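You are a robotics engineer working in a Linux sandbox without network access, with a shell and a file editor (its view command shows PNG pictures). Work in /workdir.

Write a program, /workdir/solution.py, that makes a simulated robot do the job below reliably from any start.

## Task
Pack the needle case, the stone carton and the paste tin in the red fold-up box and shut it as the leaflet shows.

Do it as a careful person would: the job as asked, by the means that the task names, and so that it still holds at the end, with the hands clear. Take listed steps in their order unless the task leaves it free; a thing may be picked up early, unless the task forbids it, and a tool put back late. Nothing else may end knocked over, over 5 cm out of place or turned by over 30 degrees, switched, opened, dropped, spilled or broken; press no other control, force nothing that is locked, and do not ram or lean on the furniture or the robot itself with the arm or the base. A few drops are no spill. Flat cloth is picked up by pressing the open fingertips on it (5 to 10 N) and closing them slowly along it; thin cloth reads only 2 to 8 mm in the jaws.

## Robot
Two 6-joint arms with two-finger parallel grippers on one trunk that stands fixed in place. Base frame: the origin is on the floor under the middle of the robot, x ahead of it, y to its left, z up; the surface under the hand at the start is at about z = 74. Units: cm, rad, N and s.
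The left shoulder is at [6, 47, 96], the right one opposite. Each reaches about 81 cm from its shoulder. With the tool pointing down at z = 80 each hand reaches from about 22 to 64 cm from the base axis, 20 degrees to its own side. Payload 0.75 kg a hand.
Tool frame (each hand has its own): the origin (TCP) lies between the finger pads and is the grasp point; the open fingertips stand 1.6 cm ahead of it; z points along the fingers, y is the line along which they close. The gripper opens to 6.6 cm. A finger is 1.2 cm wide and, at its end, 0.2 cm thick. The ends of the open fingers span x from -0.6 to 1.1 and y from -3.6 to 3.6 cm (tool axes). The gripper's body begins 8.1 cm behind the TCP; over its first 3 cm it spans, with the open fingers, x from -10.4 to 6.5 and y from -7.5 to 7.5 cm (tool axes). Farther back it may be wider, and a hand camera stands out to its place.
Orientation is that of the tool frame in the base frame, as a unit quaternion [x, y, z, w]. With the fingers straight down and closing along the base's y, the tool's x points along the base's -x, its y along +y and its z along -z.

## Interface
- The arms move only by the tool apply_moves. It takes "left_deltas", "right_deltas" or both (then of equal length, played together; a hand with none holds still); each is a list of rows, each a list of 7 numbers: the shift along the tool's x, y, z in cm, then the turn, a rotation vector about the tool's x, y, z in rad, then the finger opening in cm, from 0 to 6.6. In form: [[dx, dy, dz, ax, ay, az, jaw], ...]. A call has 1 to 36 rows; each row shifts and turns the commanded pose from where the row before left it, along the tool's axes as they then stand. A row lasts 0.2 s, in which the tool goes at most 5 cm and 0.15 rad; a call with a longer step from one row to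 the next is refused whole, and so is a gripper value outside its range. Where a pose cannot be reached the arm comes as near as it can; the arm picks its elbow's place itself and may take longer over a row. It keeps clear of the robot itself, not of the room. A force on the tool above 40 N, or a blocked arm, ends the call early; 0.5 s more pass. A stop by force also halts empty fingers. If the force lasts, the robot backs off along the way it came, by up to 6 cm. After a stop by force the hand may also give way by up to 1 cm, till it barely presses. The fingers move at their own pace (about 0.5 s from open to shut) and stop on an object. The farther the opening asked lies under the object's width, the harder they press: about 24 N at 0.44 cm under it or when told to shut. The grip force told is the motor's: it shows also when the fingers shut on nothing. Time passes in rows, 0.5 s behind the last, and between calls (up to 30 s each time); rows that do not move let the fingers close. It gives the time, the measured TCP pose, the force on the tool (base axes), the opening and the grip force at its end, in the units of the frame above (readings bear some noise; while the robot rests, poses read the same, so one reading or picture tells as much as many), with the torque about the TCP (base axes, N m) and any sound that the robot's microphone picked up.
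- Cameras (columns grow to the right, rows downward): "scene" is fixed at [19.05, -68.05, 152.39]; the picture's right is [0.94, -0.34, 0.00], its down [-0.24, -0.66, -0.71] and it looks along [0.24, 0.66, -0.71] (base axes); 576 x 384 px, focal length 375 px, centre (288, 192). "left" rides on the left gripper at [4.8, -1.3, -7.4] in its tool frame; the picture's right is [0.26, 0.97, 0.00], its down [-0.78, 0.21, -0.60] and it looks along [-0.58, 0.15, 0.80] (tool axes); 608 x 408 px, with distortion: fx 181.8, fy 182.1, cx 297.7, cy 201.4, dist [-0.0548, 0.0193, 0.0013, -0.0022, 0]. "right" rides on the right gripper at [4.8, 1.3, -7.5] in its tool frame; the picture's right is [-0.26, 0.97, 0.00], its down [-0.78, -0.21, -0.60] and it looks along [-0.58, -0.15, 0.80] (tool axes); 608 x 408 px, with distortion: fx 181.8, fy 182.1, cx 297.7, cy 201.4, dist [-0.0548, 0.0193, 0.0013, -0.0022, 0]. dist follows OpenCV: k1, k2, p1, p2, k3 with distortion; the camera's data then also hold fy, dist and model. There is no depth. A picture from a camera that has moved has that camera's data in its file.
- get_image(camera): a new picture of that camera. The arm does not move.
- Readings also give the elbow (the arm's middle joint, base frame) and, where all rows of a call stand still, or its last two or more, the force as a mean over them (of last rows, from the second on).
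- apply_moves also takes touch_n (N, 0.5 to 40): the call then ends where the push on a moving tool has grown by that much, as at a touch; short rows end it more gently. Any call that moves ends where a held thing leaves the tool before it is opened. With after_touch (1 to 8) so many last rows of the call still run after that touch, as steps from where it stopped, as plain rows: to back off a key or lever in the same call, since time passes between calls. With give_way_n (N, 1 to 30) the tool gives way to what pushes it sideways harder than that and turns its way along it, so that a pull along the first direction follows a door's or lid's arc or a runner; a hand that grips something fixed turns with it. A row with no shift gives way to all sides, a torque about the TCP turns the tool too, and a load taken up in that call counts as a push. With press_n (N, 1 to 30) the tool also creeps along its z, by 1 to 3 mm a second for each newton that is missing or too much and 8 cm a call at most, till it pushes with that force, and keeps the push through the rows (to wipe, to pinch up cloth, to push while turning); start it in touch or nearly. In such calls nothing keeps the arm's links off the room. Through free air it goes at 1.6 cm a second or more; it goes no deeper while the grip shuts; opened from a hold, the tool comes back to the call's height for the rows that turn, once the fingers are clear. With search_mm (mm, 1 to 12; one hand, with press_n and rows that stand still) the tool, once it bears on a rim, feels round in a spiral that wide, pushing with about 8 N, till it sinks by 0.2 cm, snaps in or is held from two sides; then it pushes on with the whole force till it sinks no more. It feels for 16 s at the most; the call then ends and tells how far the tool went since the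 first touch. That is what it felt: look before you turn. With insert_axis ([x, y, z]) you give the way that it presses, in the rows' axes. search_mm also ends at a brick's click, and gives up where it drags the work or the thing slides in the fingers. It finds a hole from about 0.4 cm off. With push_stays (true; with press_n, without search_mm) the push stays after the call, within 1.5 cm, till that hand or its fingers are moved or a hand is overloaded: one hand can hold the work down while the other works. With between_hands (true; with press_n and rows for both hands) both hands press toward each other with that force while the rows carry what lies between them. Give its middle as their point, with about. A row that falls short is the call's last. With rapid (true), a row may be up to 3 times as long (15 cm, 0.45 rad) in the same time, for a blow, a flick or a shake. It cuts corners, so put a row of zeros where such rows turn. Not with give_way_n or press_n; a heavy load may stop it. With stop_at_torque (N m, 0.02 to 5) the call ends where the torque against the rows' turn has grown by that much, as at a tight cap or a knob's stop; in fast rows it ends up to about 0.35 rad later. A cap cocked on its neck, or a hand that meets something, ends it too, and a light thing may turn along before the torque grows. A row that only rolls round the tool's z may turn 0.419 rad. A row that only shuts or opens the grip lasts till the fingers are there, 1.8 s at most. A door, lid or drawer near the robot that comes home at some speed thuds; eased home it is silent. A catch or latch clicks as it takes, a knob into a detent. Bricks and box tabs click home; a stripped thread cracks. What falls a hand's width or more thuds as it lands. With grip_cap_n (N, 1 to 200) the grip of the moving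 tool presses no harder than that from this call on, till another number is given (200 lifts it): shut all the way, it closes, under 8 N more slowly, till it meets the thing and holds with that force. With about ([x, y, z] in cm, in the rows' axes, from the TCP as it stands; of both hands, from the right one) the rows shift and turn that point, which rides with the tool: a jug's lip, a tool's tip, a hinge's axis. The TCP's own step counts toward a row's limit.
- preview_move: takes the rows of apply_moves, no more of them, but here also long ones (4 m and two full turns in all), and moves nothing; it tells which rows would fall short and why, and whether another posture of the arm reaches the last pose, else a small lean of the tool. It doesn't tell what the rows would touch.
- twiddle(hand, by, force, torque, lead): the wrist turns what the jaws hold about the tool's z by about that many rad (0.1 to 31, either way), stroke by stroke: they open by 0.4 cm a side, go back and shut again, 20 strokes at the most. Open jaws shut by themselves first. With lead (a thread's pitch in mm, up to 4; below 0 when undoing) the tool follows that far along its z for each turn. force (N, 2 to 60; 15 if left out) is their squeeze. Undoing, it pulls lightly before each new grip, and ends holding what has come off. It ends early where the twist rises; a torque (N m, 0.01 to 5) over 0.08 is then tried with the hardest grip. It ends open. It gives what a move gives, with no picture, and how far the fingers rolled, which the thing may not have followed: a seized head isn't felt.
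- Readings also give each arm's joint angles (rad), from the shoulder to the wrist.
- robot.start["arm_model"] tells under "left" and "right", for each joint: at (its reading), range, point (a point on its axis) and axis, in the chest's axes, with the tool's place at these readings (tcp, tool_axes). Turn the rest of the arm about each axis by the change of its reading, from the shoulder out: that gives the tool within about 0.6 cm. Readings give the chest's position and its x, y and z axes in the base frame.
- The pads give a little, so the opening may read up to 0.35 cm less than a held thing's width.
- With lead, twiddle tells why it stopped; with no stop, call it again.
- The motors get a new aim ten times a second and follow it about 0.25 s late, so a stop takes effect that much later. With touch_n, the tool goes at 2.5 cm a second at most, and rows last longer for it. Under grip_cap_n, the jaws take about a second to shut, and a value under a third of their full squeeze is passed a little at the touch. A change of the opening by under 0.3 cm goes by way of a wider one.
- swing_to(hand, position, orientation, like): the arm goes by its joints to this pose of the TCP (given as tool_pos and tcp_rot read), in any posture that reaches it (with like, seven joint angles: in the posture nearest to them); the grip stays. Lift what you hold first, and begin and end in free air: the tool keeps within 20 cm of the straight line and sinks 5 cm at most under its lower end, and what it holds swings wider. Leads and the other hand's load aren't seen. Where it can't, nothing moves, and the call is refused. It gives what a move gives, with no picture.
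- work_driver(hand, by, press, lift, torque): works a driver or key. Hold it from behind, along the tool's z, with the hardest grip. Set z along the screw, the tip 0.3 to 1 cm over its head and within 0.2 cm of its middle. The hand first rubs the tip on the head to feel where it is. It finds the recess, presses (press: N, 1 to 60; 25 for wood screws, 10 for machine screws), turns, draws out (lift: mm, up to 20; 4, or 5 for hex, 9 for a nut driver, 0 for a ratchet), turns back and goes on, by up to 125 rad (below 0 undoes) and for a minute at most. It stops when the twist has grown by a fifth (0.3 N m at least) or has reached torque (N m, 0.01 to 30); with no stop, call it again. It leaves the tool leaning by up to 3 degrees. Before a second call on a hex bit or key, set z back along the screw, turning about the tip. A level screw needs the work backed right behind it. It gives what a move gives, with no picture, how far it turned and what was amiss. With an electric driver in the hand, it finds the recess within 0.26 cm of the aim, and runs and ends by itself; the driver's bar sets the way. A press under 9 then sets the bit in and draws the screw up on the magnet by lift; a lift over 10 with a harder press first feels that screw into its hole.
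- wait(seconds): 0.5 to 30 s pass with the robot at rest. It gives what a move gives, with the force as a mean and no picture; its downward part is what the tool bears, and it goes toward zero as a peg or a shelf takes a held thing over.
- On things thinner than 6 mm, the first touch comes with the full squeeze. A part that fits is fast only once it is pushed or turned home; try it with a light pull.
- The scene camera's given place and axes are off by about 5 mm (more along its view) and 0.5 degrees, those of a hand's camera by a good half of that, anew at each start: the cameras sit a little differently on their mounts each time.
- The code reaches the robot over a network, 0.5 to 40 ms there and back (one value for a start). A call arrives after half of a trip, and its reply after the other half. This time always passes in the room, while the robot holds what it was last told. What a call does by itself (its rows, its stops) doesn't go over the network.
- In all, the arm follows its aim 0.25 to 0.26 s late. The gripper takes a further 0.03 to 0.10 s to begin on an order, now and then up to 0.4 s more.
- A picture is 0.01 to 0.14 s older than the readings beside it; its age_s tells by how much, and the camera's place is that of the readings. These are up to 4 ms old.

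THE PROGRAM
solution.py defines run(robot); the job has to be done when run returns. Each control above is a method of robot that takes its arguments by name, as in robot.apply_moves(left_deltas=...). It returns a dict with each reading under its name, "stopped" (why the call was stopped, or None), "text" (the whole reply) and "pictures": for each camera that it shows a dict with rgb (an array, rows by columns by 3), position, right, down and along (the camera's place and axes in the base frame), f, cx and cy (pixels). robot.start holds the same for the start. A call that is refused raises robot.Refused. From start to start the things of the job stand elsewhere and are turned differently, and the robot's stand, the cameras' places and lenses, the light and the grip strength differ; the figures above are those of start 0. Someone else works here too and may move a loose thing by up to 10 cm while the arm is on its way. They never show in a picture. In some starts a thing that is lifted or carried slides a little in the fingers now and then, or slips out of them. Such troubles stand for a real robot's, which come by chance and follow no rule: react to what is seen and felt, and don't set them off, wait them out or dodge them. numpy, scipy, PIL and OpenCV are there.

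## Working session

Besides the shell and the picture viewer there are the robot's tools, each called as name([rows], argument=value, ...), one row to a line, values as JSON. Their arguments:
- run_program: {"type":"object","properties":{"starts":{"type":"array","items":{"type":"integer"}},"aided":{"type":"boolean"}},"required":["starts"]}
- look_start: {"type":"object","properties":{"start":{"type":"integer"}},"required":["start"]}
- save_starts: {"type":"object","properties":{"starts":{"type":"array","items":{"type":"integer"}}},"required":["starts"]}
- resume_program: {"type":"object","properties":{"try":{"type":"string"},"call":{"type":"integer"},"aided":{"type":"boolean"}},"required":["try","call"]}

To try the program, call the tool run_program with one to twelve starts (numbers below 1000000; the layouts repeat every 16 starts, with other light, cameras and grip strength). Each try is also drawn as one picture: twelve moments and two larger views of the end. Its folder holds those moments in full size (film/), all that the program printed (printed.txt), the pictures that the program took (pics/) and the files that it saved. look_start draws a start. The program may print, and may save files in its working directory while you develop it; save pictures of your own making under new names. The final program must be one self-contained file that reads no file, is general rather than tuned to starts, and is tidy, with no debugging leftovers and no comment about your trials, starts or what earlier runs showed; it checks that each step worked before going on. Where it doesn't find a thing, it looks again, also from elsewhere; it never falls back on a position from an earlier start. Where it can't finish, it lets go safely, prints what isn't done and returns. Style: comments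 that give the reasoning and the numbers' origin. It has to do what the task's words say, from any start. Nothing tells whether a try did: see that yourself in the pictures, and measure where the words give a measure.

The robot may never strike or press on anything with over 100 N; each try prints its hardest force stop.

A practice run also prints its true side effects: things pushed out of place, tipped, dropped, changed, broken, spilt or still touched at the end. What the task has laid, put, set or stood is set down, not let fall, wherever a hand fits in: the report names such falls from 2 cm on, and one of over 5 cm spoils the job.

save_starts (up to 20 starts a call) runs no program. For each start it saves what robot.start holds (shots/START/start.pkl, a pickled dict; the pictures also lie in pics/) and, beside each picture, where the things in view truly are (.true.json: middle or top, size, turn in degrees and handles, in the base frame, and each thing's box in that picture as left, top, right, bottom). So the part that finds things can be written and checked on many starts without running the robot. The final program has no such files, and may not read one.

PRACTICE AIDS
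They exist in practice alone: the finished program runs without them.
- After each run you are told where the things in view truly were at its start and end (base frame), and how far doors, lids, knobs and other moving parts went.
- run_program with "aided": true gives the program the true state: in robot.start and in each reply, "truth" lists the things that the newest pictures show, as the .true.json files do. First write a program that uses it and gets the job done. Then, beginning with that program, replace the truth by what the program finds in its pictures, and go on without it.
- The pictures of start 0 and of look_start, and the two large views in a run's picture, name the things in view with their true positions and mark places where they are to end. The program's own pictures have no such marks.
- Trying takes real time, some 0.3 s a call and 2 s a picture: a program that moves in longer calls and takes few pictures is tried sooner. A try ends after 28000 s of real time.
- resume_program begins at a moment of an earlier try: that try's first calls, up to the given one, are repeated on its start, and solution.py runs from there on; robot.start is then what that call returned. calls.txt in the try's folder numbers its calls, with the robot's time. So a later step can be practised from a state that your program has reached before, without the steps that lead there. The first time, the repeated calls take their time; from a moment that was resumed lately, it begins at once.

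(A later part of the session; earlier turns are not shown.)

```bash
cd /workdir && sed -n 521,1020p solution.py
```

```text
    HIGH = vec(3.054, 1.2217, 3.106, 3.054, 2.199, 3.054)

    def __init__(self, side):
        self.sense = -side      # the left arm's roll joints count the other way round
        self.shoulder = vec(6.0, 47.0 * side, 96.0)

    def links(self, q):
        """The tool's pose, each joint's axis and a point on it."""
        s = self.sense
        R1 = turn(UP * s * q[0])
        elbow = self.shoulder + self.UPPER * (R1 @ turn(LEFT * (q[1] + self.CRANK)))[:, 2]
        R3 = R1 @ turn(LEFT * (q[1] + q[2]))
        wrist = elbow + self.FORE * R3[:, 2]
        R4 = R3 @ turn(UP * s * q[3])
        R6 = R4 @ turn(LEFT * q[4]) @ turn(UP * s * q[5])
        axes = np.array([s * UP, R1[:, 1], R1[:, 1], s * R3[:, 2], R4[:, 1], s * R6[:, 2]])
        points = np.array([self.shoulder, self.shoulder, elbow, wrist, wrist, wrist])
        return pose(R6, wrist + self.HAND * R6[:, 2]), axes, points

    def forward(self, q):
        return self.links(q)[0]

    def solve(self, T):
        """Joint angles for the tool pose T, with the elbow up; None if the arm is too short."""
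        w = T[:3, 3] - self.HAND * T[:3, 2] - self.shoulder
        if np.linalg.norm(w) >= self.UPPER + self.FORE:
            return None
        bend = np.arccos((w @ w - self.UPPER ** 2 - self.FORE ** 2) / (2 * self.UPPER * self.FORE))
        lean = (np.arctan2(np.hypot(w[0], w[1]), w[2])
                - np.arctan2(self.FORE * np.sin(bend), self.UPPER + self.FORE * np.cos(bend)))
        s, heading = self.sense, np.arctan2(w[1], w[0])
        M = (turn(UP * heading) @ turn(LEFT * (lean + bend))).T @ T[:3, :3]
        return vec(s * heading, lean - self.CRANK, bend + self.CRANK, s * np.arctan2(M[1, 2], M[0, 2]),
                   np.arccos(np.clip(M[2, 2], -1, 1)), s * np.arctan2(M[2, 1], -M[2, 0]))


class Arm:
    """One arm. `goal` and `actual` are true tool poses; `aim` is the pose that the motors are told.

    The joints are springs with friction. So the aim leads the goal by what the friction takes, and a force is
    made by letting it lead by the joint torques over the stiffness. Both were measured on this type of arm.
    """
    STIFFNESS = vec(250, 250, 300, 70, 80, 20)      # N m per rad

    def __init__(self, name, side, readings):
        self.name, self.side, self.kin = name, side, Kinematics(side)
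        # True joint angles are the readings plus `offsets`. The camera's nominal mount is that of the data sheet.
        self.offsets = np.zeros(6)
        axes = [[0.26 * side, 0.966, 0], [-0.776, 0.208 * side, -0.595], [-0.575, 0.154 * side, 0.804]]
        u, _, vt = np.linalg.svd(np.transpose(axes))
        self.mount = pose(u @ vt, (4.83, -1.29 * side, -7.44))
        self.jaw = OPEN
        self.leaflet_x = np.inf
        self.passed = []
        self.read(readings)
        self.start_from_readings()

    def read(self, readings):
        self.joints = np.delete(readings[self.name + "_joint angles"], 2)      # the third reading is no joint
        self.width = readings[self.name + "_grip_width"]

    def start_from_readings(self):
        self.goal, self.heading, self.push = self.actual, np.zeros(6), NO_PUSH
        self.lead = self.friction(self.joints)
        self.aim = self.kin.forward(self.joints + self.lead)
        self.aim_known = False

    @property
    def actual(self):
        return self.kin.forward(self.joints + self.offsets)

    def motor_joints(self, T):
        q = self.kin.solve(T)
        if q is None:
            raise Stuck(f"the {self.name} hand does not reach {np.round(T[:3, 3], 1)}")
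        return q - self.offsets

    def reaches(self, *poses, margin=0.1):
        """Whether all joints stay `margin` rad from their ends, and from a straight elbow or wrist, at the poses."""
        for T in poses:
            if self.kin.solve(T) is None:
                return False
            q = self.motor_joints(T)
            if min(*(q - self.kin.LOW), *(self.kin.HIGH - q), q[2] - self.kin.CRANK - 0.12, q[4] - 0.03) < margin:
                return False
        return True

    def has_room(self, T):
        """Whether the gripper clears the leaflet and the robot's body, the latter by the motors' reckoning too."""
        (x, y, z), r = carry(T, BODY[:, :3]).T, BODY[:, 3]
        before_leaflet = (self.leaflet_x - x) * cos(LEAFLET_LEAN) + (z - TABLE_Z) * sin(LEAFLET_LEAN)
        if np.any((before_leaflet < r + 0.3) & (abs(y) < 24 + r)) or self.kin.solve(T) is None:
            return False
        x = np.minimum(x, carry(self.kin.forward(self.motor_joints(T)), BODY[:, :3])[:, 0])
        at_base = np.hypot(x - self.kin.shoulder[0], y - self.kin.shoulder[1]) < BASE_RADIUS + r + 0.5
        return not np.any(at_base | (x - r < PLATFORM_X + 1.1) & (z - r < PLATFORM_Z))

    def hull(self, T):
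        """Centres and radii of balls that cover the gripper, the fingers and the forearm."""
        fingers = [(0, s * (self.jaw / 2 + y), z, r)
                   for s in (1, -1) for y, z, r in ((0.4, 0.9, 0.7), (1.0, -1.5, 1.5), (1.5, -4.5, 2.2))]
        balls = np.vstack([BODY, fingers])
        elbow, wrist = self.kin.links(self.motor_joints(T) + self.offsets)[2][2:4]
        return np.vstack([carry(T, balls[:, :3]), between([wrist, elbow], 5)]), np.r_[balls[:, 3], [3.4] * 5]

    def parked(self):
        """High at the arm's own end of the table, out of the way and looking toward the middle."""
        return pose(tool_axes(-UP, vec(0.6 * self.side, 1, 0)), (34, 38 * self.side, 100))

    def path(self, A, B, shares):
        """Poses on the way from A to B that is straight in joint space but never lower than the lower end."""
        a, b, floor = self.motor_joints(A), self.motor_joints(B), min(A[2, 3], B[2, 3])
        poses = [self.kin.forward(a + (b - a) * share + self.offsets) for share in shares]
        lifted = [raised(T, max(0, floor - T[2, 3])) for T in poses]
        return [high if self.kin.solve(high) is not None else T for T, high in zip(poses, lifted)]

    def friction(self, q):
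        """By how much each joint's aim has to lead for it to go on as it is heading. Sag grows with the reach."""
        r = np.linalg.norm((self.kin.links(q)[2][3] - self.kin.shoulder)[:2])
        rising = vec(0.22, 0.0, 0.15, 0.3, 0.5, 0.35)
        falling = vec(-0.3, -0.4 - 0.047 * r, -0.4 - 0.012 * r, -0.25, -0.2, -0.4)
        return np.radians((rising + falling) / 2 + self.heading * (rising - falling) / 2)

    def rows(self, points):
        """Rows for apply_moves that take the tool through [(pose, opening, push), ...]."""
        rows, joints = [], [self.motor_joints(T) for T in [self.goal] + [point[0] for point in points]]
        self.passed = []
        for (T, jaw, push), before, q in zip(points, joints, joints[1:]):
            tool, axes, anchors = self.kin.links(q)
            give = np.cross(axes, tool[:3, 3] - anchors) / 100 / self.STIFFNESS[:, None]      # rad per N
            # A joint's heading (-1 to 1) swings over within 0.1 degree of travel.
            for travel in (q - before, give @ (push - self.push)):
                self.heading = np.clip(self.heading + travel / np.radians(0.1), -1, 1)
            self.lead = self.lead + np.clip(self.friction(q) + give @ push - self.lead, -0.03, 0.03)
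            aim = self.kin.forward(np.clip(q + self.lead, self.kin.LOW + 0.003, self.kin.HIGH - 0.003))
            # A row may be 5 cm and 0.15 rad long.
            distance, angle = gap(self.aim, aim)
            step = difference(self.aim, aim) * min(1.0, 4.9 / (distance + 1e-9), 0.148 / (angle + 1e-9))
            rows.append([float(v) for v in (*step[:3], *np.radians(step[3:]), np.clip(jaw, 0, OPEN))])
            self.aim, self.goal, self.jaw, self.push = nudged(self.aim, step), T, jaw, push
            self.passed.append((self.aim, self.goal, self.jaw, self.push, self.lead, self.heading))
        return rows

    def end_at(self, row):
        """Take it that the last rows were played only up to this one, counted from 1."""
        self.aim, self.goal, self.jaw, self.push, self.lead, self.heading = self.passed[:row][-1]
        self.aim_known = False


class Robot:
    def __init__(self, link):
        self.link = link
        self.arms = Arm("left", 1, link.start), Arm("right", -1, link.start)
        self.scene_place = None
        self.clicked = False

    def other(self, arm):
        return self.arms[arm is self.arms[0]]

    def note(self, reply):
        for arm in self.arms:
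            arm.read(reply)
        self.clicked |= bool(re.search(r"heard:.*click", reply["text"]))
        return reply

    def picture(self, arm=None):
        """A new picture from the arm's camera, or from the fixed one."""
        name, place = (arm.name, arm.actual @ arm.mount) if arm else ("scene", self.scene_place)
        return Picture(self.link.get_image(camera=name)["pictures"][name], place)

    def wait(self, seconds):
        self.note(self.link.wait(seconds=seconds))

    def swing(self, arm, T):
        """Go to T by an absolute command, after which the motors' aim is known exactly."""
        q = arm.motor_joints(T)
        aim = arm.kin.forward(q)
        self.note(self.link.swing_to(hand=arm.name, position=aim[:3, 3].tolist(), like=np.insert(q, 2, 0).tolist(),
                                     orientation=Rotation.from_matrix(aim[:3, :3]).as_quat().tolist()))
        arm.aim, arm.goal, arm.lead, arm.heading, arm.push = aim, T, np.zeros(6), np.zeros(6), NO_PUSH
        arm.aim_known = True

    def follow(self, paths, speed=8.0, go_on=True):
        """Play {arm: [pose or (pose, opening) or (pose, opening, push), ...]} at `speed` cm/s.

        Tells whether the paths were played to their ends. Card that slides in the jaws is reported as a thing
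        that left the tool; with `go_on` the paths are taken up again after that.
        """
        fine, last = {arm: [] for arm in paths}, {arm: (arm.goal, arm.jaw, arm.push) for arm in paths}
        for points in zip(*paths.values()):
            points = [p if isinstance(p, tuple) else (p,) for p in points]
            points = {arm: p + last[arm][len(p):] for arm, p in zip(paths, points)}
            n = 1
            for arm in paths:
                (A, _, f), (B, _, g) = last[arm], points[arm]
                distance, angle = gap(A, B)
                n = max(n, distance / (0.2 * speed), angle / min(0.11, 0.02 * speed), np.linalg.norm(g - f) / 4)
            n = int(np.ceil(n - 1e-6))
            for arm in paths:
                (A, _, f), (B, jaw, g) = last[arm], points[arm]
                fine[arm] += [(blend(A, B, s), jaw, f + s * (g - f)) for s in np.arange(1, n + 1) / n]
            last = points
        for arm in paths:
            for T, _, _ in fine[arm]:
                arm.motor_joints(T)     # a pose out of reach is found before anything moves
        done, count, mishaps = 0, len(next(iter(fine.values()))), 0
        while done < count:
            rows = {arm.name + "_deltas": arm.rows(fine[arm][done:done + 36]) for arm in paths}
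            reply = self.note(self.link.apply_moves(**rows))
            short = re.search(r"out of reach.*?row (\d+)", reply["text"])
            if reply["stopped"]:
                # A stop resets the commands of both arms, so a hand that holds the box down has to press anew.
                pressing = {a: [(a.goal, a.jaw, a.push)] for a in self.arms if a not in paths and a.push.any()}
                for arm in self.arms:
                    arm.start_from_readings()
                if pressing:
                    self.follow(pressing)
                row = re.search(r"row (\d+).*left the tool", reply["stopped"])
                if not (go_on and row):
                    return False
                done = min(done + int(row.group(1)), count - 1)
            elif short:
                # A row that falls short ends the call, a little way off its aim.
                for arm in paths:
                    arm.end_at(int(short.group(1)))
                done += int(short.group(1))
            else:
                done += 36
                continue
            mishaps += 1
            if mishaps > 3:
                return False
        return True

    def move(self, arm, *points, **how):
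        return self.follow({arm: points}, **how)

    def clearance(self, A, B):
        """The least distance between the arms on their way from A to B, each of them {arm: pose}."""
        ways = ([arm.hull(T) for T in arm.path(A[arm], B[arm], np.linspace(0, 1, 16))] for arm in self.arms)
        return min(np.min(np.linalg.norm(P[:, None] - Q, axis=2) - r[:, None] - s) for (P, r), (Q, s) in zip(*ways))

    def travel(self, goals):
        """Go through free air to {arm: pose}. Where the arms would meet, they first draw back toward their ends."""
        now = {arm: arm.goal for arm in self.arms}
        then = {**now, **goals}
        free = [arm for arm in self.arms if arm in goals or arm.goal[2, 3] > TABLE_Z + 8 and not arm.push.any()]
        # They keep 1.5 cm apart, except on leaving or taking up places that are closer than that.
        wanted = [min(1.5, self.clearance(now, now) - 0.3), 1.5,
                  min(1.5, self.clearance(then, then) - 0.3) if len(free) == len(goals) else 1.5]
        plans = [(self.clearance(now, then) - 1.5, [now, then])]
        for share in (0.1, 0.22, 0.45, 0.9):
            def drawn_back(poses):
                return {arm: arm.path(T, arm.parked(), [share])[0] if arm in free else T for arm, T in poses.items()}

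            if plans[-1][0] < 0:
                stops = [now, drawn_back(now), drawn_back(then), {**drawn_back(now), **goals}]
                plans.append((min(self.clearance(A, B) - w for A, B, w in zip(stops, stops[1:], wanted)), stops))
        stops = max(plans, key=lambda plan: plan[0])[1]
        paths, even = {arm: [] for arm in (free if len(stops) > 2 else goals)}, np.linspace(0, 1, 30)
        for A, B in zip(stops, stops[1:]):
            # Rows are spaced so that the faster hand goes 3.2 cm or 0.1 rad in each.
            cost = np.max([[np.max(np.divide(gap(S, T), (3.2, 0.1))) for S, T in zip(poses, poses[1:])]
                           for poses in (arm.path(A[arm], B[arm], even) for arm in paths)], axis=0)
            total = np.r_[0, np.cumsum(cost + 1e-6)]
            shares = np.interp(np.linspace(0, total[-1], int(total[-1]) + 2)[1:], total, even)
            for arm in paths:
                paths[arm] += arm.path(A[arm], B[arm], shares)
        if not self.follow(paths, speed=18):
            raise Stuck("a hand met something on its way")
        for arm in goals:
            if not arm.aim_known and arm.goal[2, 3] > TABLE_Z + 7:
                with suppress(self.link.Refused):
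                    self.swing(arm, arm.goal)

    def lift(self, arms, height):
        """Take the push off and rise; gently at first, so that the card is not flicked."""
        self.follow({arm: [(arm.goal, arm.jaw, NO_PUSH)] + [raised(arm.goal, h) for h in (0.7, 1.5, height)]
                     for arm in arms})

    def lower_to(self, arm, T, start):
        """From `start` cm above T, lower the hand till the readings show it at T's height: moves end up to 0.5 off."""
        for _ in range(5):
            miss = arm.actual[2, 3] - T[2, 3]
            if miss < 0.05 or start < -1:
                break
            start -= max(0.8 * miss, 0.08)
            self.move(arm, raised(T, start), speed=2)


# ---------------------------------------------------------------------------------------------------- calibration

def viewpoints(arm, middle):
    """Poses that show `middle` from places well apart in all three wrist joints, drawn in where the reach needs it.

    The last ones lie low at the ends of the space that the arm will work in, which tells on shoulder and elbow.
    """
    out = unit((middle - arm.kin.shoulder) * [1, 1, 0])
    across = np.cross(UP, out)
    for swerve, roll, height, tilt in ((0, 0, 24, 15), (28, -55, 20, 20), (-25, 10, 17, 32),
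                                       (-20, 75, 22, 10), (10, -110, 15, 30), (5, 30, 13, 10)):
        along = -UP + out * tan(tilt) + across * arm.side * tan(swerve)
        R = tool_axes(along, across) @ about(UP, roll * arm.side)
        gaze = R @ vec(-0.12, 0, 1)
        T = pose(R, middle + gaze * height / gaze[2])
        for _ in range(40):
            # The robot's own platform ends at x = 18, and the gripper is 9 cm wide on either side.
            if arm.reaches(T, margin=0.2) and T[0, 3] > 27:
                yield T
                break
            T = pose(R, T[:3, 3] + (AHEAD if T[0, 3] <= 27 else -out))
    for x, y, tilt in ((31, -3, 22), (47, 2, 16), (35, 20, 30)):
        yield pose(tool_axes(-LEFT * arm.side * tan(tilt) - UP, AHEAD * arm.side), (x, y * arm.side, TABLE_Z + 9))


def camera_over_blank(picture, guess, unsure):
    """The camera's pose in the flat blank's frame and its covariance."""
    def frames_for(x):
        return [panel_frames(inverse(nudged(guess, x)), {})]

    # Uncalibrated, a hand camera looks up to 6 degrees past where it is thought to.
    starts, spread = [np.zeros(6)], [2, 2, 2, 6, 6, 6]
    if unsure:
        starts += [vec(0, 0, 0, a, b, c) for a in (-6, 0, 6) for b in (-6, 0, 6) for c in (-5, 5)]
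    fits = [fit_edges([picture], frames_for, x, spread, (24, 16, 10, 6, 3), starts[0]) for x in starts]
    x = max(fits, key=lambda fit: fit[2])[0]
    x, covariance, matched = fit_edges([picture], frames_for, x, spread, (4, 3, 2), starts[0])
    return nudged(guess, x), covariance


def finger_corners(arm):
    """Per open finger, in the tool frame: a point up its front edge, the tip's two corners, one up its back edge."""
    return [np.array([(1.1, y * (1.22 if y * arm.side < 0 else 1.21), 0.3), (0.89, y, 1.6),
                      (-0.14, y, 1.6), (-0.84, y * 1.075, 0.3)]) for y in (-OPEN / 2, OPEN / 2)]


def see_fingertips(arm, pictures):
    """Pixels of the four tip corners. The fingers are what stays dark in all pictures of the hand's camera."""
    bright = np.percentile([np.exp(p.shade) for p in pictures], 75, axis=0).astype(np.float32)
    shifts = np.array([(a, b) for a in range(-22, 23) for b in range(-22, 23)], float)
    steps = np.arange(-5, 5.01, 0.25)

    def along_edges(corners):
        for a, b in zip(corners, corners[1:]):
            normal = unit(vec(b[1] - a[1], a[0] - b[0]))
            normal *= np.sign(((a + b) / 2 - corners.mean(axis=0)) @ normal)
            yield a + np.linspace(0.18, 0.85, 12)[:, None] * (b - a), normal

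    found = []
    for finger in finger_corners(arm):
        # Shift the nominal outline to where it is darkest within, then fit a line to each edge and cross them.
        corners = pictures[0].pixels(carry(inverse(arm.mount), finger))
        score = sum(np.minimum(np.log(sample(bright, P + shifts[:, None] + 2.5 * n)
                                      / sample(bright, P + shifts[:, None] - 2.5 * n)), 0.8).sum(axis=1)
                    for P, n in along_edges(corners))
        corners = corners + shifts[np.argmax(score)]
        for _ in range(3):
            lines = []
            for P, n in along_edges(corners):
                profile = sample(bright, P[:, None] + steps[None, :, None] * n)
                rise = profile[:, 6:] - profile[:, :-6]
                rise = np.maximum(rise - 0.5 * rise.max(axis=1, keepdims=True), 0)
                edge = P + ((rise @ steps[3:-3]) / (rise.sum(axis=1) + 1e-9))[:, None] * n
                dx, dy, x, y = cv2.fitLine(edge.astype(np.float32), cv2.DIST_HUBER, 0, 0.01, 0.01).ravel()
                lines.append(vec(dy, -dx, dx * y - dy * x))
            for k in (0, 1):
                crossing = np.cross(lines[k], lines[k + 1])
                corners[[3 * k, 1 + k]] += crossing[:2] / crossing[2] - corners[1 + k]
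        found.append(corners[1:3])
    return np.vstack(found)


def solve_calibration(sightings, tips, blank):
    """The blank's place, six joint offsets and six of the camera's mount per arm, and the rms miss in sigmas.

    `sightings` is {arm: [(joints, camera's pose in the blank's frame, covariance), ...]}.
    """
    def misses(x):
        box, out = lying(*x[:3]), [(x[:3] - blank) / [1, 1, 0.7]]
        for arm, own in zip(sightings, x[3:].reshape(-1, 12)):
            mount = nudged(arm.mount, own[6:])
            # The wrist's readings are off by some degrees; a camera sits some millimetres off its place.
            out.append(own / [1.5, 1.5, 1.5, 5, 3, 5, 0.25, 0.25, 0.25, 0.4, 0.4, 0.4])
            for joints, camera, covariance in sightings[arm]:
                d = difference(camera, inverse(box) @ arm.kin.forward(joints + np.radians(own[:6])) @ mount)
                slack = np.diag([0.06] * 3 + [0.2] * 3) ** 2        # play in the joints
                out.append(np.linalg.solve(np.linalg.cholesky(covariance + slack), d))
            if arm in tips:
                picture, pixels = tips[arm]
                corners = np.vstack([finger[1:3] for finger in finger_corners(arm)])
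                out.append((picture.pixels(carry(inverse(mount), corners)) - pixels).ravel() / 0.7)
        return np.concatenate(out)

    fit = least_squares(misses, np.r_[blank, np.zeros(12 * len(sightings))], loss="soft_l1", f_scale=2.0)
    return fit.x[:3], fit.x[3:].reshape(-1, 12), np.sqrt(np.mean(fit.fun ** 2))


def locate_blank(robot):
    """The flat blank's place and the fixed camera's picture; the hand cameras help where that shows too little."""
    scene = robot.picture()
    blank, seen = find_flat_blank([scene])
    if seen < 0.6:
        blank, seen = find_flat_blank([scene] + [robot.picture(arm) for arm in robot.arms])
    if seen < 0.3:
        raise Stuck("no camera shows the flat box")
    view = inverse(scene.place)
    return fit_edges([scene], lambda x: [panel_frames(view @ lying(*x), {})], blank, [2, 2, 4], (8, 5, 3))[0], scene


def calibrate(robot):
    """Find the errors of both arms and all cameras, with the flat blank as the target. Gives the box."""
    for arm in robot.arms:
        robot.swing(arm, arm.parked())
    blank, scene = locate_blank(robot)
    for _ in range(3):
        sightings, tips = {}, {}
        for arm in robot.arms:
            pictures, sightings[arm], own, seen_at = [], [], np.zeros(12), blank
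            for T in viewpoints(arm, carry(lying(*blank), (0, 3, 0))):
                robot.travel({arm: T})
                pictures.append(robot.picture(arm))
                guess = arm.kin.forward(arm.joints + np.radians(own[:6])) @ nudged(arm.mount, own[6:])
                seen = camera_over_blank(pictures[-1], inverse(lying(*seen_at)) @ guess, len(pictures) < 3)
                sightings[arm].append((arm.joints, *seen))
                seen_at, (own,), _ = solve_calibration({arm: sightings[arm]}, {}, blank)
            tips[arm] = pictures[0], see_fingertips(arm, pictures)
            robot.travel({arm: arm.parked()})
        place, found, miss = solve_calibration(sightings, tips, blank)
        # It counts only if the blank has not been moved meanwhile.
        before, (blank, scene) = blank, locate_blank(robot)
        if np.linalg.norm(blank[:2] - before[:2]) < 0.5 and abs(wrapped(blank[2] - before[2])) < 1.5 and miss < 1.5:
            break
    else:
        raise Stuck("the pictures of the flat box do not agree with each other")
    for arm, own in zip(robot.arms, found):
        motor = arm.motor_joints(arm.goal)
        arm.offsets, arm.mount = np.radians(own[:6]), nudged(arm.mount, own[6:])
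        arm.goal = arm.kin.forward(motor + arm.offsets)
    guess = inverse(lying(*place)) @ scene.place
    error = fit_edges([scene], lambda x: [panel_frames(inverse(nudged(guess, x)), {})], np.zeros(6),
                      [0.7, 0.7, 1.2, 0.6, 0.6, 0.6], (8, 5, 3, 2))[0]
    robot.scene_place = nudged(scene.place, error)
    return Box(place)


# ---------------------------------------------------------------------------------------------------- the things

def tint(picture, colour):
    """How far each pixel is from the table's colour toward that colour: 0 on the table, 1 on solid print."""
    table = np.median(picture.rgb[picture.light > 0.99], axis=0).astype(np.float32)
    r, g, b = cv2.split(np.log(picture.rgb / table + 0.06))
    # Each test is a ratio of two channels, scaled by what the print gives. The last terms shut out the dark robot.
    if colour == "blue":
        return np.minimum((b - r) / 0.75, (b - g) / 0.4) * (b > -1.1)
    if colour == "green":
        return np.minimum((g - r) / 0.55, (g - b) / 0.2) * (g > -1.3)
    return np.minimum((g - b) / 0.65, (r - b) / 0.8) * (r > -1.0) * (r - g < 0.5)


class Item:
    """A thing to pack. Its own frame has x along its length and the origin under its middle."""
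    DIRECTIONS = np.array([(cos(a), sin(a)) for a in range(0, 360, 10)])

    def __init__(self, name, size, colour, slot):
        self.name, self.colour, self.slot = name, colour, vec(*slot)
        self.size = self.flat_size = size
        self.round = size[0] == size[1]
        self.place = None

    def outline(self, size):
        if self.round:
            return self.DIRECTIONS * size[0] / 2
        return np.array([(1, 1), (-1, 1), (-1, -1), (1, -1)]) * size[:2] / 2

    def outline_at(self, place):
        return self.outline(self.size) @ about(UP, place[2])[:2, :2].T + place[:2]

    def pixels(self, picture, floor):
        """The patch of its colour that lies on the table within the arms' reach, or None."""
        strength = tint(picture, self.colour)
        # The rim round the white label is thin and blurs to a faint tint. So faint pixels make up the patches,
        # and the one with the most solid colour is taken.
        faint = (strength > 0.22).astype(np.uint8)
        pixels = np.argwhere(faint)[:, ::-1]
        x, y, _ = picture.on_level(pixels, TABLE_Z + floor + 1).T
        pixels = pixels[(x > 15) & (x < 78) & (abs(y) < 68)]
        rows, columns = pixels[:, 1], pixels[:, 0]
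        patch = cv2.connectedComponents(cv2.dilate(faint, np.ones((3, 3), np.uint8)))[1][rows, columns]
        solid = np.bincount(patch, strength[rows, columns] > 0.55, minlength=1)
        return pixels[patch == solid.argmax()] if solid.max() >= 8 else None

    def measure(self, picture, floor=0.0):
        """Its place, its size as it lies and the misfit in cm, if it is `floor` above the table; None if unseen.

        Outline and patch are compared by how far they extend in each direction, so the label does not matter.
        """
        pixels = self.pixels(picture, floor)
        if pixels is None:
            return None
        extent = pixels @ self.DIRECTIONS.T
```

```bash
cd /workdir && sed -n 1021,1520p solution.py
```

```text
        whole = picture.inside(pixels[extent.argmax(axis=0)])      # directions that the frame does not cut
        extent = extent.max(axis=0)
        middle = picture.on_level(pixels, TABLE_Z + floor + 1).mean(axis=0)
        scale = carry(inverse(picture.place), middle)[2] / picture.focal[0]

        def misses(x, size):
            corners = np.vstack([np.insert(self.outline(size), 2, floor + z, axis=1) for z in (0, size[2])])
            beyond = (picture.project(carry(lying(*x), corners)) @ self.DIRECTIONS.T).max(axis=0) - extent
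            return scale * np.where(whole, beyond, np.minimum(beyond, 0))

        # A box that was dropped may have come to lie on its narrow side, but that is the less likely reading.
        length, width, height = self.flat_size
        fits = []
        for size, doubt in [(self.flat_size, 0)] + [((length, height, width), 0.08)] * (not self.round):
            for yaw in (0,) if self.round else (0, 60, 120):
                fit = least_squares(misses, vec(*middle[:2], yaw), args=(size,), x_scale=(1, 1, 10),
                                    loss="soft_l1", f_scale=0.15)
                fits.append((fit.x, size, np.sqrt(np.mean(fit.fun ** 2)) + doubt + 0.3 * np.mean(~whole)))
        return min(fits, key=lambda fit: fit[2])

    def see(self, pictures):
        """Take its place from the picture that it fits best; gives the misfit, infinite if none shows it."""
        fits = [fit for fit in map(self.measure, pictures) if fit]
        if not fits:
            return np.inf
        self.place, self.size, misfit = min(fits, key=lambda fit: fit[2])
        return misfit

    def apart(self, a, b):
        """How far its ends move from the place a to the place b."""
        swing = 0 if self.round else abs(wrapped(a[2] - b[2], 180))
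        return np.linalg.norm(a[:2] - b[:2]) + self.size[0] / 2 * sin(swing)

    @property
    def opening(self):
        return min(OPEN, self.size[1] + 1.8)

    def grasp(self, tilt, lean=0):
        """Tool pose in its frame: jaws across it, the fingertips' lowest corner 0.5 cm above the table."""
        R = about(AHEAD, lean) @ tool_axes(vec(sin(tilt), 0, -cos(tilt)), LEFT)
        return with_tip(R, UP * (0.5 + TIP_HALF * abs(sin(tilt)) + self.opening / 2 * abs(sin(lean))))


def find_item(robot, item, pictures=()):
    """Find it in the given pictures, else look again from one pair of places after another."""
    best = (item.see(pictures), item.place, item.size)
    for x, y in ((34, 38), (46, 44), (28, 48), (46, 22), (28, 22)):
        if best[0] < 0.8:
            break
        robot.travel({arm: pose(arm.parked()[:3, :3], (x, y * arm.side, 100)) for arm in robot.arms})
        misfit = item.see([robot.picture(camera) for camera in (*robot.arms, None)])
        best = min(best, (misfit, item.place, item.size), key=lambda entry: entry[0])
    if best[0] == np.inf:
        raise Stuck(f"no camera shows the {item.name}")
    _, item.place, item.size = best


OVER_THINGS, OVER_WALLS = 2.6, 6.0      # heights at which a thing is carried: the others are 2 high, the walls 5.1


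def carrying_way(arm, item, box, start, end, grasp):
    """Tool poses that carry it from one place to another, short of the leaflet and low except near the box's walls."""
    steps = int(max(np.linalg.norm(end[:2] - start[:2]) / 1.5, abs(end[2] - start[2]) / 10)) + 1
    limit = max(arm.leaflet_x - 9, end[0])      # the longest thing sticks out 6.3 cm from the jaws
    places = [start] + [vec(min(x, limit), y, yaw) for x, y, yaw in between([start, end], steps)]
    corners = [np.abs((item.outline_at(p) - box.at(0, 10)[:2]) @ box.frame[:2, :2]) for p in places]
    near = [box.angles["side+"] > 30 and (c.min(axis=0) < (14, 24)).all() for c in corners]
    high = max(OVER_WALLS, box.end_height(BACK_ROW) + 1.4)
    return [raised(lying(*p) @ grasp, high if any(near[max(k - 1, 0):k + 2]) else OVER_THINGS)
            for k, p in enumerate(places)]


def plan_grasp(robot, box, item, others, target):
    """The most upright grasp with which one arm gets it to `target`: arm, start, end, tilt and lean; or None."""
    choices = []
    for arm in robot.arms:
        for swing in range(0, 360, 30 if item.round else 180):
            start = item.place + vec(0, 0, swing)
            fingers = carry(lying(*start), [(0, s * (item.opening / 2 + 0.5), 0) for s in (1, -1)])[:, :2]
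            room = min(-cv2.pointPolygonTest(other.outline_at(other.place).astype(np.float32), tuple(finger), True)
                       for other in others for finger in fingers)
            cost = (20 * max(0, 1.5 - room) + 2 * gap(arm.goal, lying(*start) @ item.grasp(0))[1]
                    + np.linalg.norm(start[:2] - arm.kin.shoulder[:2]))
            for half_turns in (0, 1, -1):
                roll = wrapped(target[2] - start[2], 180) + 180 * half_turns
                # Tilted by more than 12 degrees the wrong way, the bracket behind the gripper would meet the walls.
                choices += [(cost + 0.02 * abs(roll) + 0.5 * abs(tilt) + 1.5 * abs(lean),
                             arm, start, vec(*target[:2], start[2] + roll), tilt, lean)
                            for tilt in (0, 10, -10, 19, 28) for lean in (0, 7, -7, 14, -14)]
    for _, arm, start, end, tilt, lean in sorted(choices, key=lambda choice: choice[0]):
        A, B = (lying(*place) @ item.grasp(tilt, lean) for place in (start, end))
        if (arm.reaches(A, raised(A, 10), B) and arm.has_room(A) and arm.has_room(B)
                and arm.reaches(*carrying_way(arm, item, box, start, end, item.grasp(tilt, lean)))):
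            return arm, start, end, tilt, lean
    return None


def rise(robot, arm, height):
    if arm.goal[2, 3] < TABLE_Z + height:
        robot.move(arm, raised(arm.goal, TABLE_Z + height - arm.goal[2, 3]), speed=12)


def move_item(robot, box, item, others, target):
    """Pick it up, set it down at `target` (x, y, yaw) and see where it has come to lie."""
    # It may be moved while the hand is on its way, so the hand goes down only once it is seen to have stayed.
    height, arm = 10, None
    for _ in range(8):
        if arm and height == 10:
            rise(robot, arm, 12)
        plan = plan_grasp(robot, box, item, others, target)
        if not plan:
            raise Stuck(f"no hand reaches the {item.name}")
        arm, start, end, tilt, lean = plan
        arm.jaw, goals = OPEN, {arm: raised(lying(*start) @ item.grasp(tilt, lean), height)}
        robot.travel({**goals, robot.other(arm): robot.other(arm).parked()})
        misfit = item.see([robot.picture(arm)])
        if misfit == np.inf:
            rise(robot, arm, 12)
            find_item(robot, item)
        shift = item.apart(item.place, start) + misfit
        if height < 10 and shift < 1.2:
            break
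        height = 3.5 if shift < 3 else 10
    else:
        raise Stuck(f"the {item.name} does not show clearly enough to be grasped")
    start = vec(*item.place[:2], start[2] + (0 if item.round else wrapped(item.place[2] - start[2], 180)))
    T = lying(*start) @ item.grasp(tilt, lean)
    robot.move(arm, (raised(T, 2), item.opening), T, (T, 0.0), T, T, speed=6)

    def check_hold():
        # The pads give by up to 0.35 cm.
        if not -0.7 < arm.width - item.size[1] < 0.5:
            raise Stuck(f"the {item.name} is not in the jaws")

    check_hold()
    # Between the pads it rights itself to the hand's lean, so the lean is taken out on the way.
    grasp = raised(item.grasp(tilt), arm.actual[2, 3] - (lying(*start) @ item.grasp(tilt))[2, 3])
    way, upright = (carrying_way(arm, item, box, start, end, g) for g in (item.grasp(tilt, lean), grasp))
    way = [blend(A, B, k / (len(way) - 1)) for k, (A, B) in enumerate(zip(way, upright))]
    robot.move(arm, raised(T, 0.8), *way, speed=10, go_on=False)
    check_hold()
    # It may have slid in the fingers.
    height = way[-1][2, 3] - (lying(*end) @ grasp)[2, 3]
    sag = arm.actual[2, 3] - way[-1][2, 3]
    held = item.measure(robot.picture(arm), height + sag)
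    if held and held[2] < 0.4 and item.apart(held[0], end) < 3:
        yaw = end[2] + (0 if item.round else wrapped(held[0][2] - end[2], 180))
        grasp = inverse(raised(lying(*held[0][:2], yaw), height + sag)) @ arm.actual
    T = raised(lying(*end) @ grasp, CARD * (height > OVER_THINGS + 1))
    robot.move(arm, raised(T, height - CARD), raised(T, 0.2), speed=6, go_on=False)
    robot.lower_to(arm, T, 0.2)
    T = arm.goal
    robot.move(arm, (T, min(OPEN, item.size[1] + 0.9)), T, T, raised(T, 3), raised(T, 6), (raised(T, 9), OPEN))
    if item.see([robot.picture(arm)]) > 1:
        find_item(robot, item)


# ---------------------------------------------------------------------------------------------------- working card
# Angles, forces and waiting times here are empirical values for this card. Waiting at the widest angle lets a
# crease set, so that it springs back less.

class Stance:
    """A hand at the crease frame C: jaws across the crease, camera toward the shoulder.

    The hand is tilted along the crease by the first of `tilts` with which it reaches all `spots` (x, z).
    """

    def __init__(self, arm, C, spots=(), lean=6, tilts=(0,)):
        self.arm, self.C, self.out, self.lean = arm, C, C[:3, 0], lean
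        self.outer = 1 if np.cross(self.out, -UP) @ (arm.kin.shoulder - C[:3, 3]) > 0 else -1
        self.away = np.sign(C[:3, 1] @ (C[:3, 3] - arm.kin.shoulder))
        for self.tilt in tilts:
            if arm.reaches(*(self.at(*spot) for spot in spots)):
                break

    def at(self, x, z, lean=None, jaw=OPEN, finger=1):
        """Pose with the lowest corner of the outer (or inner, -1) finger's pad at (x, z), the hand leaning outward."""
        R = tool_axes(vec(0, self.away * sin(self.tilt), -cos(self.tilt)), AHEAD * self.outer)
        R = self.C[:3, :3] @ about(LEFT, self.lean if lean is None else lean) @ R
        return with_tip(R, carry(self.C, (x, 0, z)) + UP * TIP_HALF * abs(R[2, 0]), self.outer * finger, jaw)

    def tip(self):
        """Where that corner of the outer finger is by the readings, in the frame C."""
        T = inverse(self.C) @ self.arm.actual
        return carry(T, TIP + vec(0, self.outer * self.arm.width / 2, 0)) - UP * TIP_HALF * abs(T[2, 0])

    def radial(self, angle):
        return self.out * cos(angle) + UP * sin(angle)

    def lean_over(self, x):
        """Lean out over an edge at x, which keeps the inner finger off the card; less far where room is scarce."""
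        most = 6 if carry(self.C, (x, 0, 0))[0] < self.arm.leaflet_x - 2.5 else 4
        self.lean = next((lean for lean in range(most, 1, -1) if self.arm.has_room(self.at(x, 0, lean))), 1)


def pressing_pose(arm, point, tilt):
    """Shut fingers on flat card; the hand is tilted back toward its own end and leans off what stands near."""
    away = -LEFT * arm.side
    R = tool_axes(away * tan(tilt) - UP, np.cross(UP, away))
    poses = [with_tip(about(LEFT, lean * np.sign(36 - point[0])) @ R, point + UP * (CARD + TIP_HALF * sin(tilt)))
             for lean in range(20)]
    return next(filter(arm.has_room, poses), poses[0])


def least_tilt(arm, points, tilt):
    """The least tilt, from the given one on, with which the hand presses at all the points and rises from them."""
    while tilt < 42 and not arm.reaches(*(raised(pressing_pose(arm, p, tilt), h) for p in points for h in (0, 12))):
        tilt += 4
    return tilt


def press(robot, poses, force, against=NO_PUSH):
    """Press down at {arm: pose}; `against` is a sideways force that meets what the other hand will do."""
    for arm in poses:
        arm.jaw = 0.0
    robot.travel({arm: raised(T, 9) for arm, T in poses.items()})
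    robot.follow({arm: [raised(T, 1), raised(T, 0.55), raised(T, 0.15), (raised(T, 0.15), 0.0, -UP * force),
                        (raised(T, 0.15), 0.0, against - UP * force)] for arm, T in poses.items()})


def hold_down(robot, arm, point, force=20, against=NO_PUSH, tilt=32):
    """Pin the card to the table. The tilt leaves room for the other hand."""
    press(robot, {arm: pressing_pose(arm, point, least_tilt(arm, [point], tilt))}, force, against)


def drag(robot, box, shift, hands):
    """Slide the box by (x, y, yaw) with a fingertip at each of {arm: y}; the pads grip better than the table."""
    paths, ends = {}, {}
    for arm, y in hands.items():
        # A hand works best 32 to 45 cm out, so it may press up to 6 cm off the box's middle line.
        aside = np.clip(np.clip(box.at(0, y)[0], 32, 45) - box.at(0, y)[0], -6, 6) * np.sign(box.way(1, 0)[0])
        points = [carry(lying(*box.place + share * shift), (aside, y, 0)) for share in np.linspace(0, 1, 11)]
        tilt, way = least_tilt(arm, points[::5], 10), points[-1] - points[0]
        heading = way / max(np.linalg.norm(way), 0.8)
        paths[arm] = [(raised(pressing_pose(arm, p, tilt), 0.15), 0.0, 5 * heading - 14 * UP) for p in points]
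        ends[arm] = way + 0.35 * heading        # the play in the joints, which the readings do not show
    press(robot, {arm: raised(path[0][0], -0.15) for arm, path in paths.items()}, 14)
    ends = np.array([carry(arm.actual, TIP) + way for arm, way in ends.items()])
    robot.follow(paths, speed=5)
    line = unit((ends[0] - ends[1]) * [1, 1, 0])
    for _ in range(3):
        short = (ends - [carry(arm.actual, TIP) for arm in hands]) * [1, 1, 0]
        short -= np.outer((short - short.mean(axis=0)) @ line, line)       # the card between the hands is rigid
        if np.abs(short).max() < 0.25:
            break
        robot.follow({arm: [pose(position=np.clip(s, -1, 1)) @ arm.goal] for arm, s in zip(hands, short)}, speed=3)
    box.place = box.place + shift
    robot.lift(hands, 10)


def heave(robot, arm, C, reach, angle):
    """Swing flat card about the line C by its edge, `reach` away.

    No finger gets under card that lies flat. But a pad that pushes on the edge, against the hand that holds the
    card down, carries it up by friction.
    """
    spots = [(reach + 1, 0), (reach + 1, 7), (reach * cos(angle), reach * sin(angle) + 3)]
    s = Stance(arm, C, spots, tilts=(16, 24, 32, 40))
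    s.lean_over(reach)
    arm.jaw, beside = OPEN, s.at(reach + 0.8, 0)
    robot.travel({arm: raised(beside, 8)})
    robot.move(arm, raised(beside, 2.6), raised(beside, 2), raised(beside, 1.5))
    x = reach + 0.8 + 0.8 * (reach + 0.8 - s.tip()[0])     # moves end up to 0.5 cm off
    robot.move(arm, s.at(x, 1.3), s.at(x, 0.8), s.at(x, 0.1), (s.at(x, 0), OPEN, -5 * UP), speed=3)
    # The jaws move more finely than the arm, so they bring the pad along the table to the edge.
    floor, jaw = s.tip()[2], float(np.clip(OPEN - 2 * (s.tip()[0] - reach + 0.4), 3.2, 5.6))
    robot.move(arm, *[(s.at(x - (OPEN - w) / 2, floor, jaw=w), w, -4 * UP) for w in np.linspace(OPEN, jaw, 4)[1:]])
    # The fingertip has to stay on the table till the push is full, for the pad overlaps the edge by 0.2 cm at best.
    T = s.at(reach, floor, jaw=jaw)
    robot.move(arm, (T, jaw, -5 * s.out - 5 * UP), (T, jaw, -12 * s.out - 8 * UP), speed=3)

    def at(a):
        return s.at(reach * cos(a), reach * sin(a) + floor, jaw=jaw)

    arc = [(at(a), jaw, min(1.5, a / 8) * s.radial(a + 90) - np.interp(a, [0, 20], [12, 15]) * s.radial(a))
           for a in np.linspace(0, angle, 13)]
    robot.move(arm, *arc, speed=7)
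    robot.wait(2)
    T = at(0.45 * angle)
    robot.move(arm, *[(A, jaw, force / 2) for A, _, force in arc[-2:5:-1]], (T, jaw, NO_PUSH), (T, OPEN), raised(T, 3))


def on_panel(angle, r):
    """The point (x, z) of a panel's outside that is r from its crease, in the crease's frame."""
    return r * cos(angle) + CARD / 2 * sin(angle), r * sin(angle) + CARD / 2 * (1 - cos(angle))


def sweep_side(robot, arm, C, first, final=158):
    """Fold a side that already stands `first` degrees off the table over to `final`, and press it there."""
    x, z = on_panel(first, SIDE)
    spots = [(SIDE + 1, 0), (0, SIDE), (SIDE * cos(final), 2)]
    s = Stance(arm, C, spots, tilts=(30, 38))
    s.lean_over(x)
    depth = min(z - 0.15, 1.2)      # how far down the pad reaches past the edge
    arm.jaw = OPEN
    robot.travel({arm: s.at(x + 0.8, 8)})
    robot.move(arm, s.at(x + 0.8, z - depth + 1.3))
    T = s.at(x, z - depth)
    robot.move(arm, s.at(x + 0.7, z - depth), T, (T, OPEN, -5.4 * s.out), speed=3)
    way = []
    for a in np.linspace(first, final, 22)[1:]:
        # Up to square the edge rides on the pad, held by friction; beyond it the fingertip bears on the panel.
        d, (x, z) = np.interp(a, [45, 85], [depth, 1.2]), on_panel(a, SIDE)
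        x, z = (x - d * sin(s.lean), z - d) if a < 85 else (x - d * cos(a), z - d * sin(a))
        push = 5 * s.radial(a + 90) - np.interp(a, [30, 70], [7.2, 0]) * s.radial(a)
        push *= np.interp(a, [first, first + 12, 120, 150], [0.7, 1, 1, 1.6])
        jaw = float(np.interp(a, [50, 100], [OPEN, 3.2]))       # keeps the inner finger off the other hand
        way.append((s.at(x, z, jaw=jaw), jaw, push))
    robot.move(arm, *way, speed=5)
    robot.wait(10)
    robot.move(arm, *[(T, jaw, NO_PUSH) for T, jaw, _ in way[:9:-2]], (s.at(2.5, 7), OPEN), s.at(2.5, 9))


def twist_ear(robot, arm, box, name, final, seconds):
    """Straddle an ear from above and twist it in about its upright crease."""
    s, end, side = (1 if name.endswith("+") else -1), (-1 if name.startswith("front") else 1), "side" + name[-1]

    def at(angle, tilt, sense):
        # The wrist's range does not allow the hand to line up with an ear that is bent outward.
        T, lined_up = (box.panel(name, {side: 90, name: a}) for a in (angle, max(angle, 0)))
        edge, inward = carry(T, (13.8 * s, end * (EAR_Y + 3.3), CARD / 2)), lined_up[:3, 2]
        # Tilt toward the shoulder gains reach, but across the ear it would bend the side wall at first.
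        home = unit((arm.kin.shoulder - edge) * [1, 1, 0])
        home -= inward * max(home @ inward, -np.interp(angle, [40, 80], [0, 0.7]))
        R = tool_axes(-s * T[:3, 0] - home * tan(tilt), sense * inward)
        return with_tip(R, edge + R[:, 2] * 1.5)

    # Of the two ways round, the one with the long bracket pointing away from the other hand is tried first.
    senses = sorted((1, -1), key=lambda sense: at(70, 0, sense)[:3, 0] @ box.way(0, end))
    choices = [(tilt, sense) for tilt in (0, 8, 14, 20, 26) for sense in senses]
    how = next((how for how in choices if arm.reaches(
        raised(at(box.angles[name], *how), 5), *(at(a, *how) for a in np.linspace(box.angles[name], final, 16)))), None)
    if not how:
        raise Stuck(f"the {arm.name} hand does not reach the {name[:-1]}")
    arm.jaw = 5.5
    robot.travel({arm: raised(at(box.angles[name], *how), 5)})
    look(robot, box, [arm], {side: box.angles[side], name: box.angles[name]})
    first, rest = box.angles[name], 0.56 * final
    T = at(first, *how)
    # The jaws stay wider than the card, so that it can slide in them; the fingers are 2 cm wide where they meet it.
    way = [(at(a, *how), (0.45 if a < 45 else 0.85) + 2 * tan(max(-a, 0))) for a in np.linspace(first, final, 15)]
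    robot.move(arm, raised(T, 3), T, way[0], T, T, *way, speed=7)
    robot.wait(seconds)
    T = at(rest, *how)
    robot.move(arm, *[at(a, *how) for a in np.linspace(final, rest, 6)], (T, 2.5), raised(T, 5))
    box.angles[name] = rest


def squeeze_ear(robot, arm, box, name):
    """With one finger outside the side wall, push the ear on with the other and press it to the wall."""
    s, end, side = (1 if name.endswith("+") else -1), (-1 if name.startswith("front") else 1), "side" + name[-1]
    wall, away = box.panel(side, {side: 90}), box.way(0, -end)
    R = tool_axes(away * tan(16) - s * wall[:3, 0], np.cross(UP, away))

    def at(y, jaw, clear=CARD / 2, up=0.0):
        return raised(with_tip(R, carry(wall, (11.5 * s, end * (EAR_Y + y), jaw / 2 - clear))), up), jaw

    arm.jaw = 5.3
    robot.travel({arm: at(5, 5.3, 1.4, 5)[0]})
    robot.move(arm, at(5, 5.3, 1.4), at(-3, 5.3, 1.4), *[at(-3, jaw) for jaw in np.linspace(4, 2, 4)], speed=7)
    robot.wait(8)
    robot.move(arm, at(-3, 4.0), at(-3, 5.3, 1.4), at(1, 5.3, 1.4), at(1, 5.3, 1.4, 5.5))
    box.angles[name] = 92


def nudge_side(robot, arm, box, name):
    """Push a side wall that has sagged a little past square."""
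    s = Stance(arm, box.crease(name, -5), [(3, 3.5), (2.2, 9)], 0, (0, 10, 20, 30))
    above, beside, pushed = (s.at(x, z, jaw=4.5) for x, z in ((2.2, 9), (2.2, 3.6), (-0.1, 3.6)))
    arm.jaw = 4.5
    robot.travel({arm: above})
    robot.move(arm, beside, pushed, pushed, pushed, beside, above, speed=7)
    box.angles[name] = 85


def check_pinch(arm, panel):
    """Shut on this card, the jaws read about 0.2 cm."""
    if arm.width < 0.08:
        raise Stuck(f"the {arm.name} hand missed the {panel}")


class Hem:
    """A hand that holds the free end of a row of panels. A shape gives the angles of the row's creases."""
    DEPTH = 2.0     # how far the fingers reach in over the edge

    def __init__(self, arm, box, row):
        self.arm, self.box, self.row = arm, box, row
        self.stance = Stance(arm, box.crease(row[0]))

    def at(self, shape, jaw=None, back=0.0):
        """Pose and opening with the edge on the outer finger's pad."""
        T = inverse(self.stance.C) @ self.box.panel(self.row[-1], dict(zip(self.row, shape)))
        x, _, z = carry(T, ROW_ENDS[self.row])
        # Near the table the hand cannot lie as flat as the card, and the jaws stay open by what that takes.
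        slope = max(np.interp(z, [2, 10], [45, 25]), sum(shape))
        if jaw is None:
            jaw = CARD + self.DEPTH * tan(slope - sum(shape)) if slope > sum(shape) + 3 else 0.0
        x, z = x - self.DEPTH * cos(slope), max(z - self.DEPTH * sin(slope), 0.2)
        return self.stance.at(x + back, z, 90 - slope, max(jaw, CARD)), jaw

    def way(self, *stops, push=NO_PUSH):
        steps = between(stops, 8)
        return [(*self.at(shape), push * (k + 1) / len(steps)) for k, shape in enumerate(steps)]

    def shape(self):
        return [self.box.angles[name] for name in self.row]

    def scoop(self, robot):
        """Get the outer finger under an edge that stands 2 cm or more off the table, and close in on it."""
        arm, now = self.arm, self.shape()
        T, arm.jaw = self.at(now, 3.2, 2.8)
        robot.travel({arm: raised(T, 6)})
        robot.move(arm, raised(T, 1), speed=6)
        robot.move(arm, T, self.at(now, 3.2), self.at(now, 2.3), self.at(now), speed=3)

    def release(self, robot, shape):
        T, _ = self.at(shape)
        robot.move(self.arm, (T, 0.0, NO_PUSH), (T, 3.5), T, backed(T, 4))
        self.box.angles.update(zip(self.row, shape))


def take_front(robot, hem, shape, holder, box, near):
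    """Pinch the inner wall's edge while the other hand lifts that end of the tray by a side wall."""
    arm, C = hem.arm, box.crease("back")
    wall, away = box.panel("side" + SIGN[near], box.angles), box.way(0, -1)
    across = wall[:3, 2] * np.sign(wall[:3, 2] @ np.cross(UP, away))
    down = with_tip(tool_axes(away * tan(30) - near * wall[:3, 0], across), carry(wall, (11.7 * near, -6, CARD / 2)))
    # Each degree about the back wall's foot lifts the edge by 0.48 cm. The open fingers span 2 to 7 cm.
    up = C @ pose(about(LEFT, max(6 - box.end_height(FRONT_ROW), 0) / 0.48)) @ inverse(C) @ down
    ready, T = (hem.at(shape, back=back)[0] for back in (2.2, 0.6))
    arm.jaw, holder.jaw = OPEN, 3.0
    robot.travel({arm: raised(ready, 3), holder: backed(down, 7)})
    robot.follow({arm: [ready] * 6, holder: [down, (down, 0.0), down, down, down, up]}, speed=5)
    robot.move(arm, T, (T, 0.0), T, T, T, speed=4)
    robot.follow({arm: [hem.at(shape)], holder: [down]}, speed=4)
    robot.move(holder, (down, 3.0), down, down, backed(down, 7), speed=6)
    check_pinch(arm, "inner wall")


def curl_front(robot, arm, holder, box, near):
    """Take the inner wall's edge and break the creases of the front in."""
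    # Pulled taut, the row bends at the front wall's foot; rolled toward the hand, it bends at the inner wall's.
    gripped, pulled, eased, curled, rest = (22, 10, 10), (52, 13, 16), (22, 14, 28), (20, 12, 110), (25, 5, 65)
    hem = Hem(arm, box, FRONT_ROW)
    take_front(robot, hem, gripped, holder, box, near)
    hold_down(robot, holder, box.at(0, 3), tilt=34)
    robot.move(arm, *hem.way(gripped, pulled, push=5 * hem.stance.radial(140)), speed=5)
    robot.wait(3)
    robot.move(arm, *hem.way(pulled, eased), speed=5)
    robot.lift([holder], 9)
    robot.travel({holder: holder.parked()})
    robot.move(arm, *hem.way(eased, curled), speed=7)
    robot.wait(8)
    robot.move(arm, *hem.way(curled, rest), speed=7)
    hem.release(robot, rest)


def roll_front(robot, arm, holder, box, near):
    """Push the front wall up with the outer finger, bring the inner one down on the inner wall and squeeze."""
    s, first = Stance(arm, box.crease("front", -5 * near)), box.angles["front"]
    x, z = on_panel(first, 4.9)
    arm.jaw = OPEN
    robot.travel({arm: s.at(x + 2.5, z + 7, 25)})
    robot.move(arm, s.at(x + 1.5, 0.8, 30), speed=6)
    way = []
    for a, lean in zip(np.linspace(first, 88, 12), np.linspace(30, 60, 12)):
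        x, z = on_panel(a, 4.9)
        x, z = (x - 1.2 * sin(lean), z - 1.2 * cos(lean)) if a + lean < 90 else on_panel(a, 3.8)
        way.append((s.at(x, max(z, 0.5), lean), OPEN, 4 * s.radial(a + 90)))
    robot.move(arm, *way, speed=5)
    # The hand rights itself about the outer fingertip, and the inner finger folds the inner wall over the ears. Its
    # tip keeps 1 cm within that wall's edge: only a push on the face levers the narrow top strip over as well.
    robot.move(arm, *[(s.at(0.25, z, lean, jaw), jaw, -3 * s.out - down * UP) for lean, jaw, z, down in (
        (56, 5.8, 4, 0), (52, 5.2, 4, 0), (47, 4.7, 4, 0), (42, 4.3, 4, 0), (33, 3.8, 4, 0), (25, 3.3, 3.9, 2),
        (12, 2.9, 3.6, 8), (3, 2.6, 3.4, 14))], speed=4)
    # The fingertips have to be low, near the tabs, and squeezing wedges the hand up. So it keeps pressing down and
    # shuts only as far as it has got down.
    for _ in range(6):
        z = s.tip()[2]
        jaw = max(1.0, min(arm.width - 0.8, np.interp(z, [1.8, 2.6, 3.3], [1, 2, 3])))
        T = s.at(0.2, max(z - 0.2, 1.6), 0, arm.width)
        robot.move(arm, (T, arm.jaw, -14 * UP), (T, jaw, -16 * UP), *[T] * 5, speed=4, go_on=False)
        if arm.width < 1.5:
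            break
    T = s.at(0.2, s.tip()[2], 0, 1.05)
    robot.move(arm, (T, 1.1, -2 * UP))
    # The tabs drop into their slots once the other hand presses the ridge flat while the jaws work the wall.
    robot.lift([holder], 7)
    R = about(LEFT, -15) @ pressing_pose(holder, box.at(0, 0), 25)[:3, :3]
    robot.clicked = False
    for inward in (0.05, -0.2, 0.35):
        middle = carry(inverse(box.frame) @ arm.actual, TIP)[1]
        B = pose(R, box.at(6 * near, middle + inward, 4.9) - R @ (TIP + AHEAD * TIP_HALF))
        robot.move(holder, raised(B, 2.5))
        robot.move(holder, raised(B, 0.8), B, (B, 0.0, -16 * UP), B, B, speed=4)
        for jaw in (0.0, 1.3, 0.0, 1.5):
            if not robot.clicked:
                robot.move(arm, (T, jaw), *[T] * 5)
        if robot.clicked:
            robot.follow({arm: [(T, 1.5)] * 6, holder: [(B, 0.0, -22 * UP)] * 6})
```

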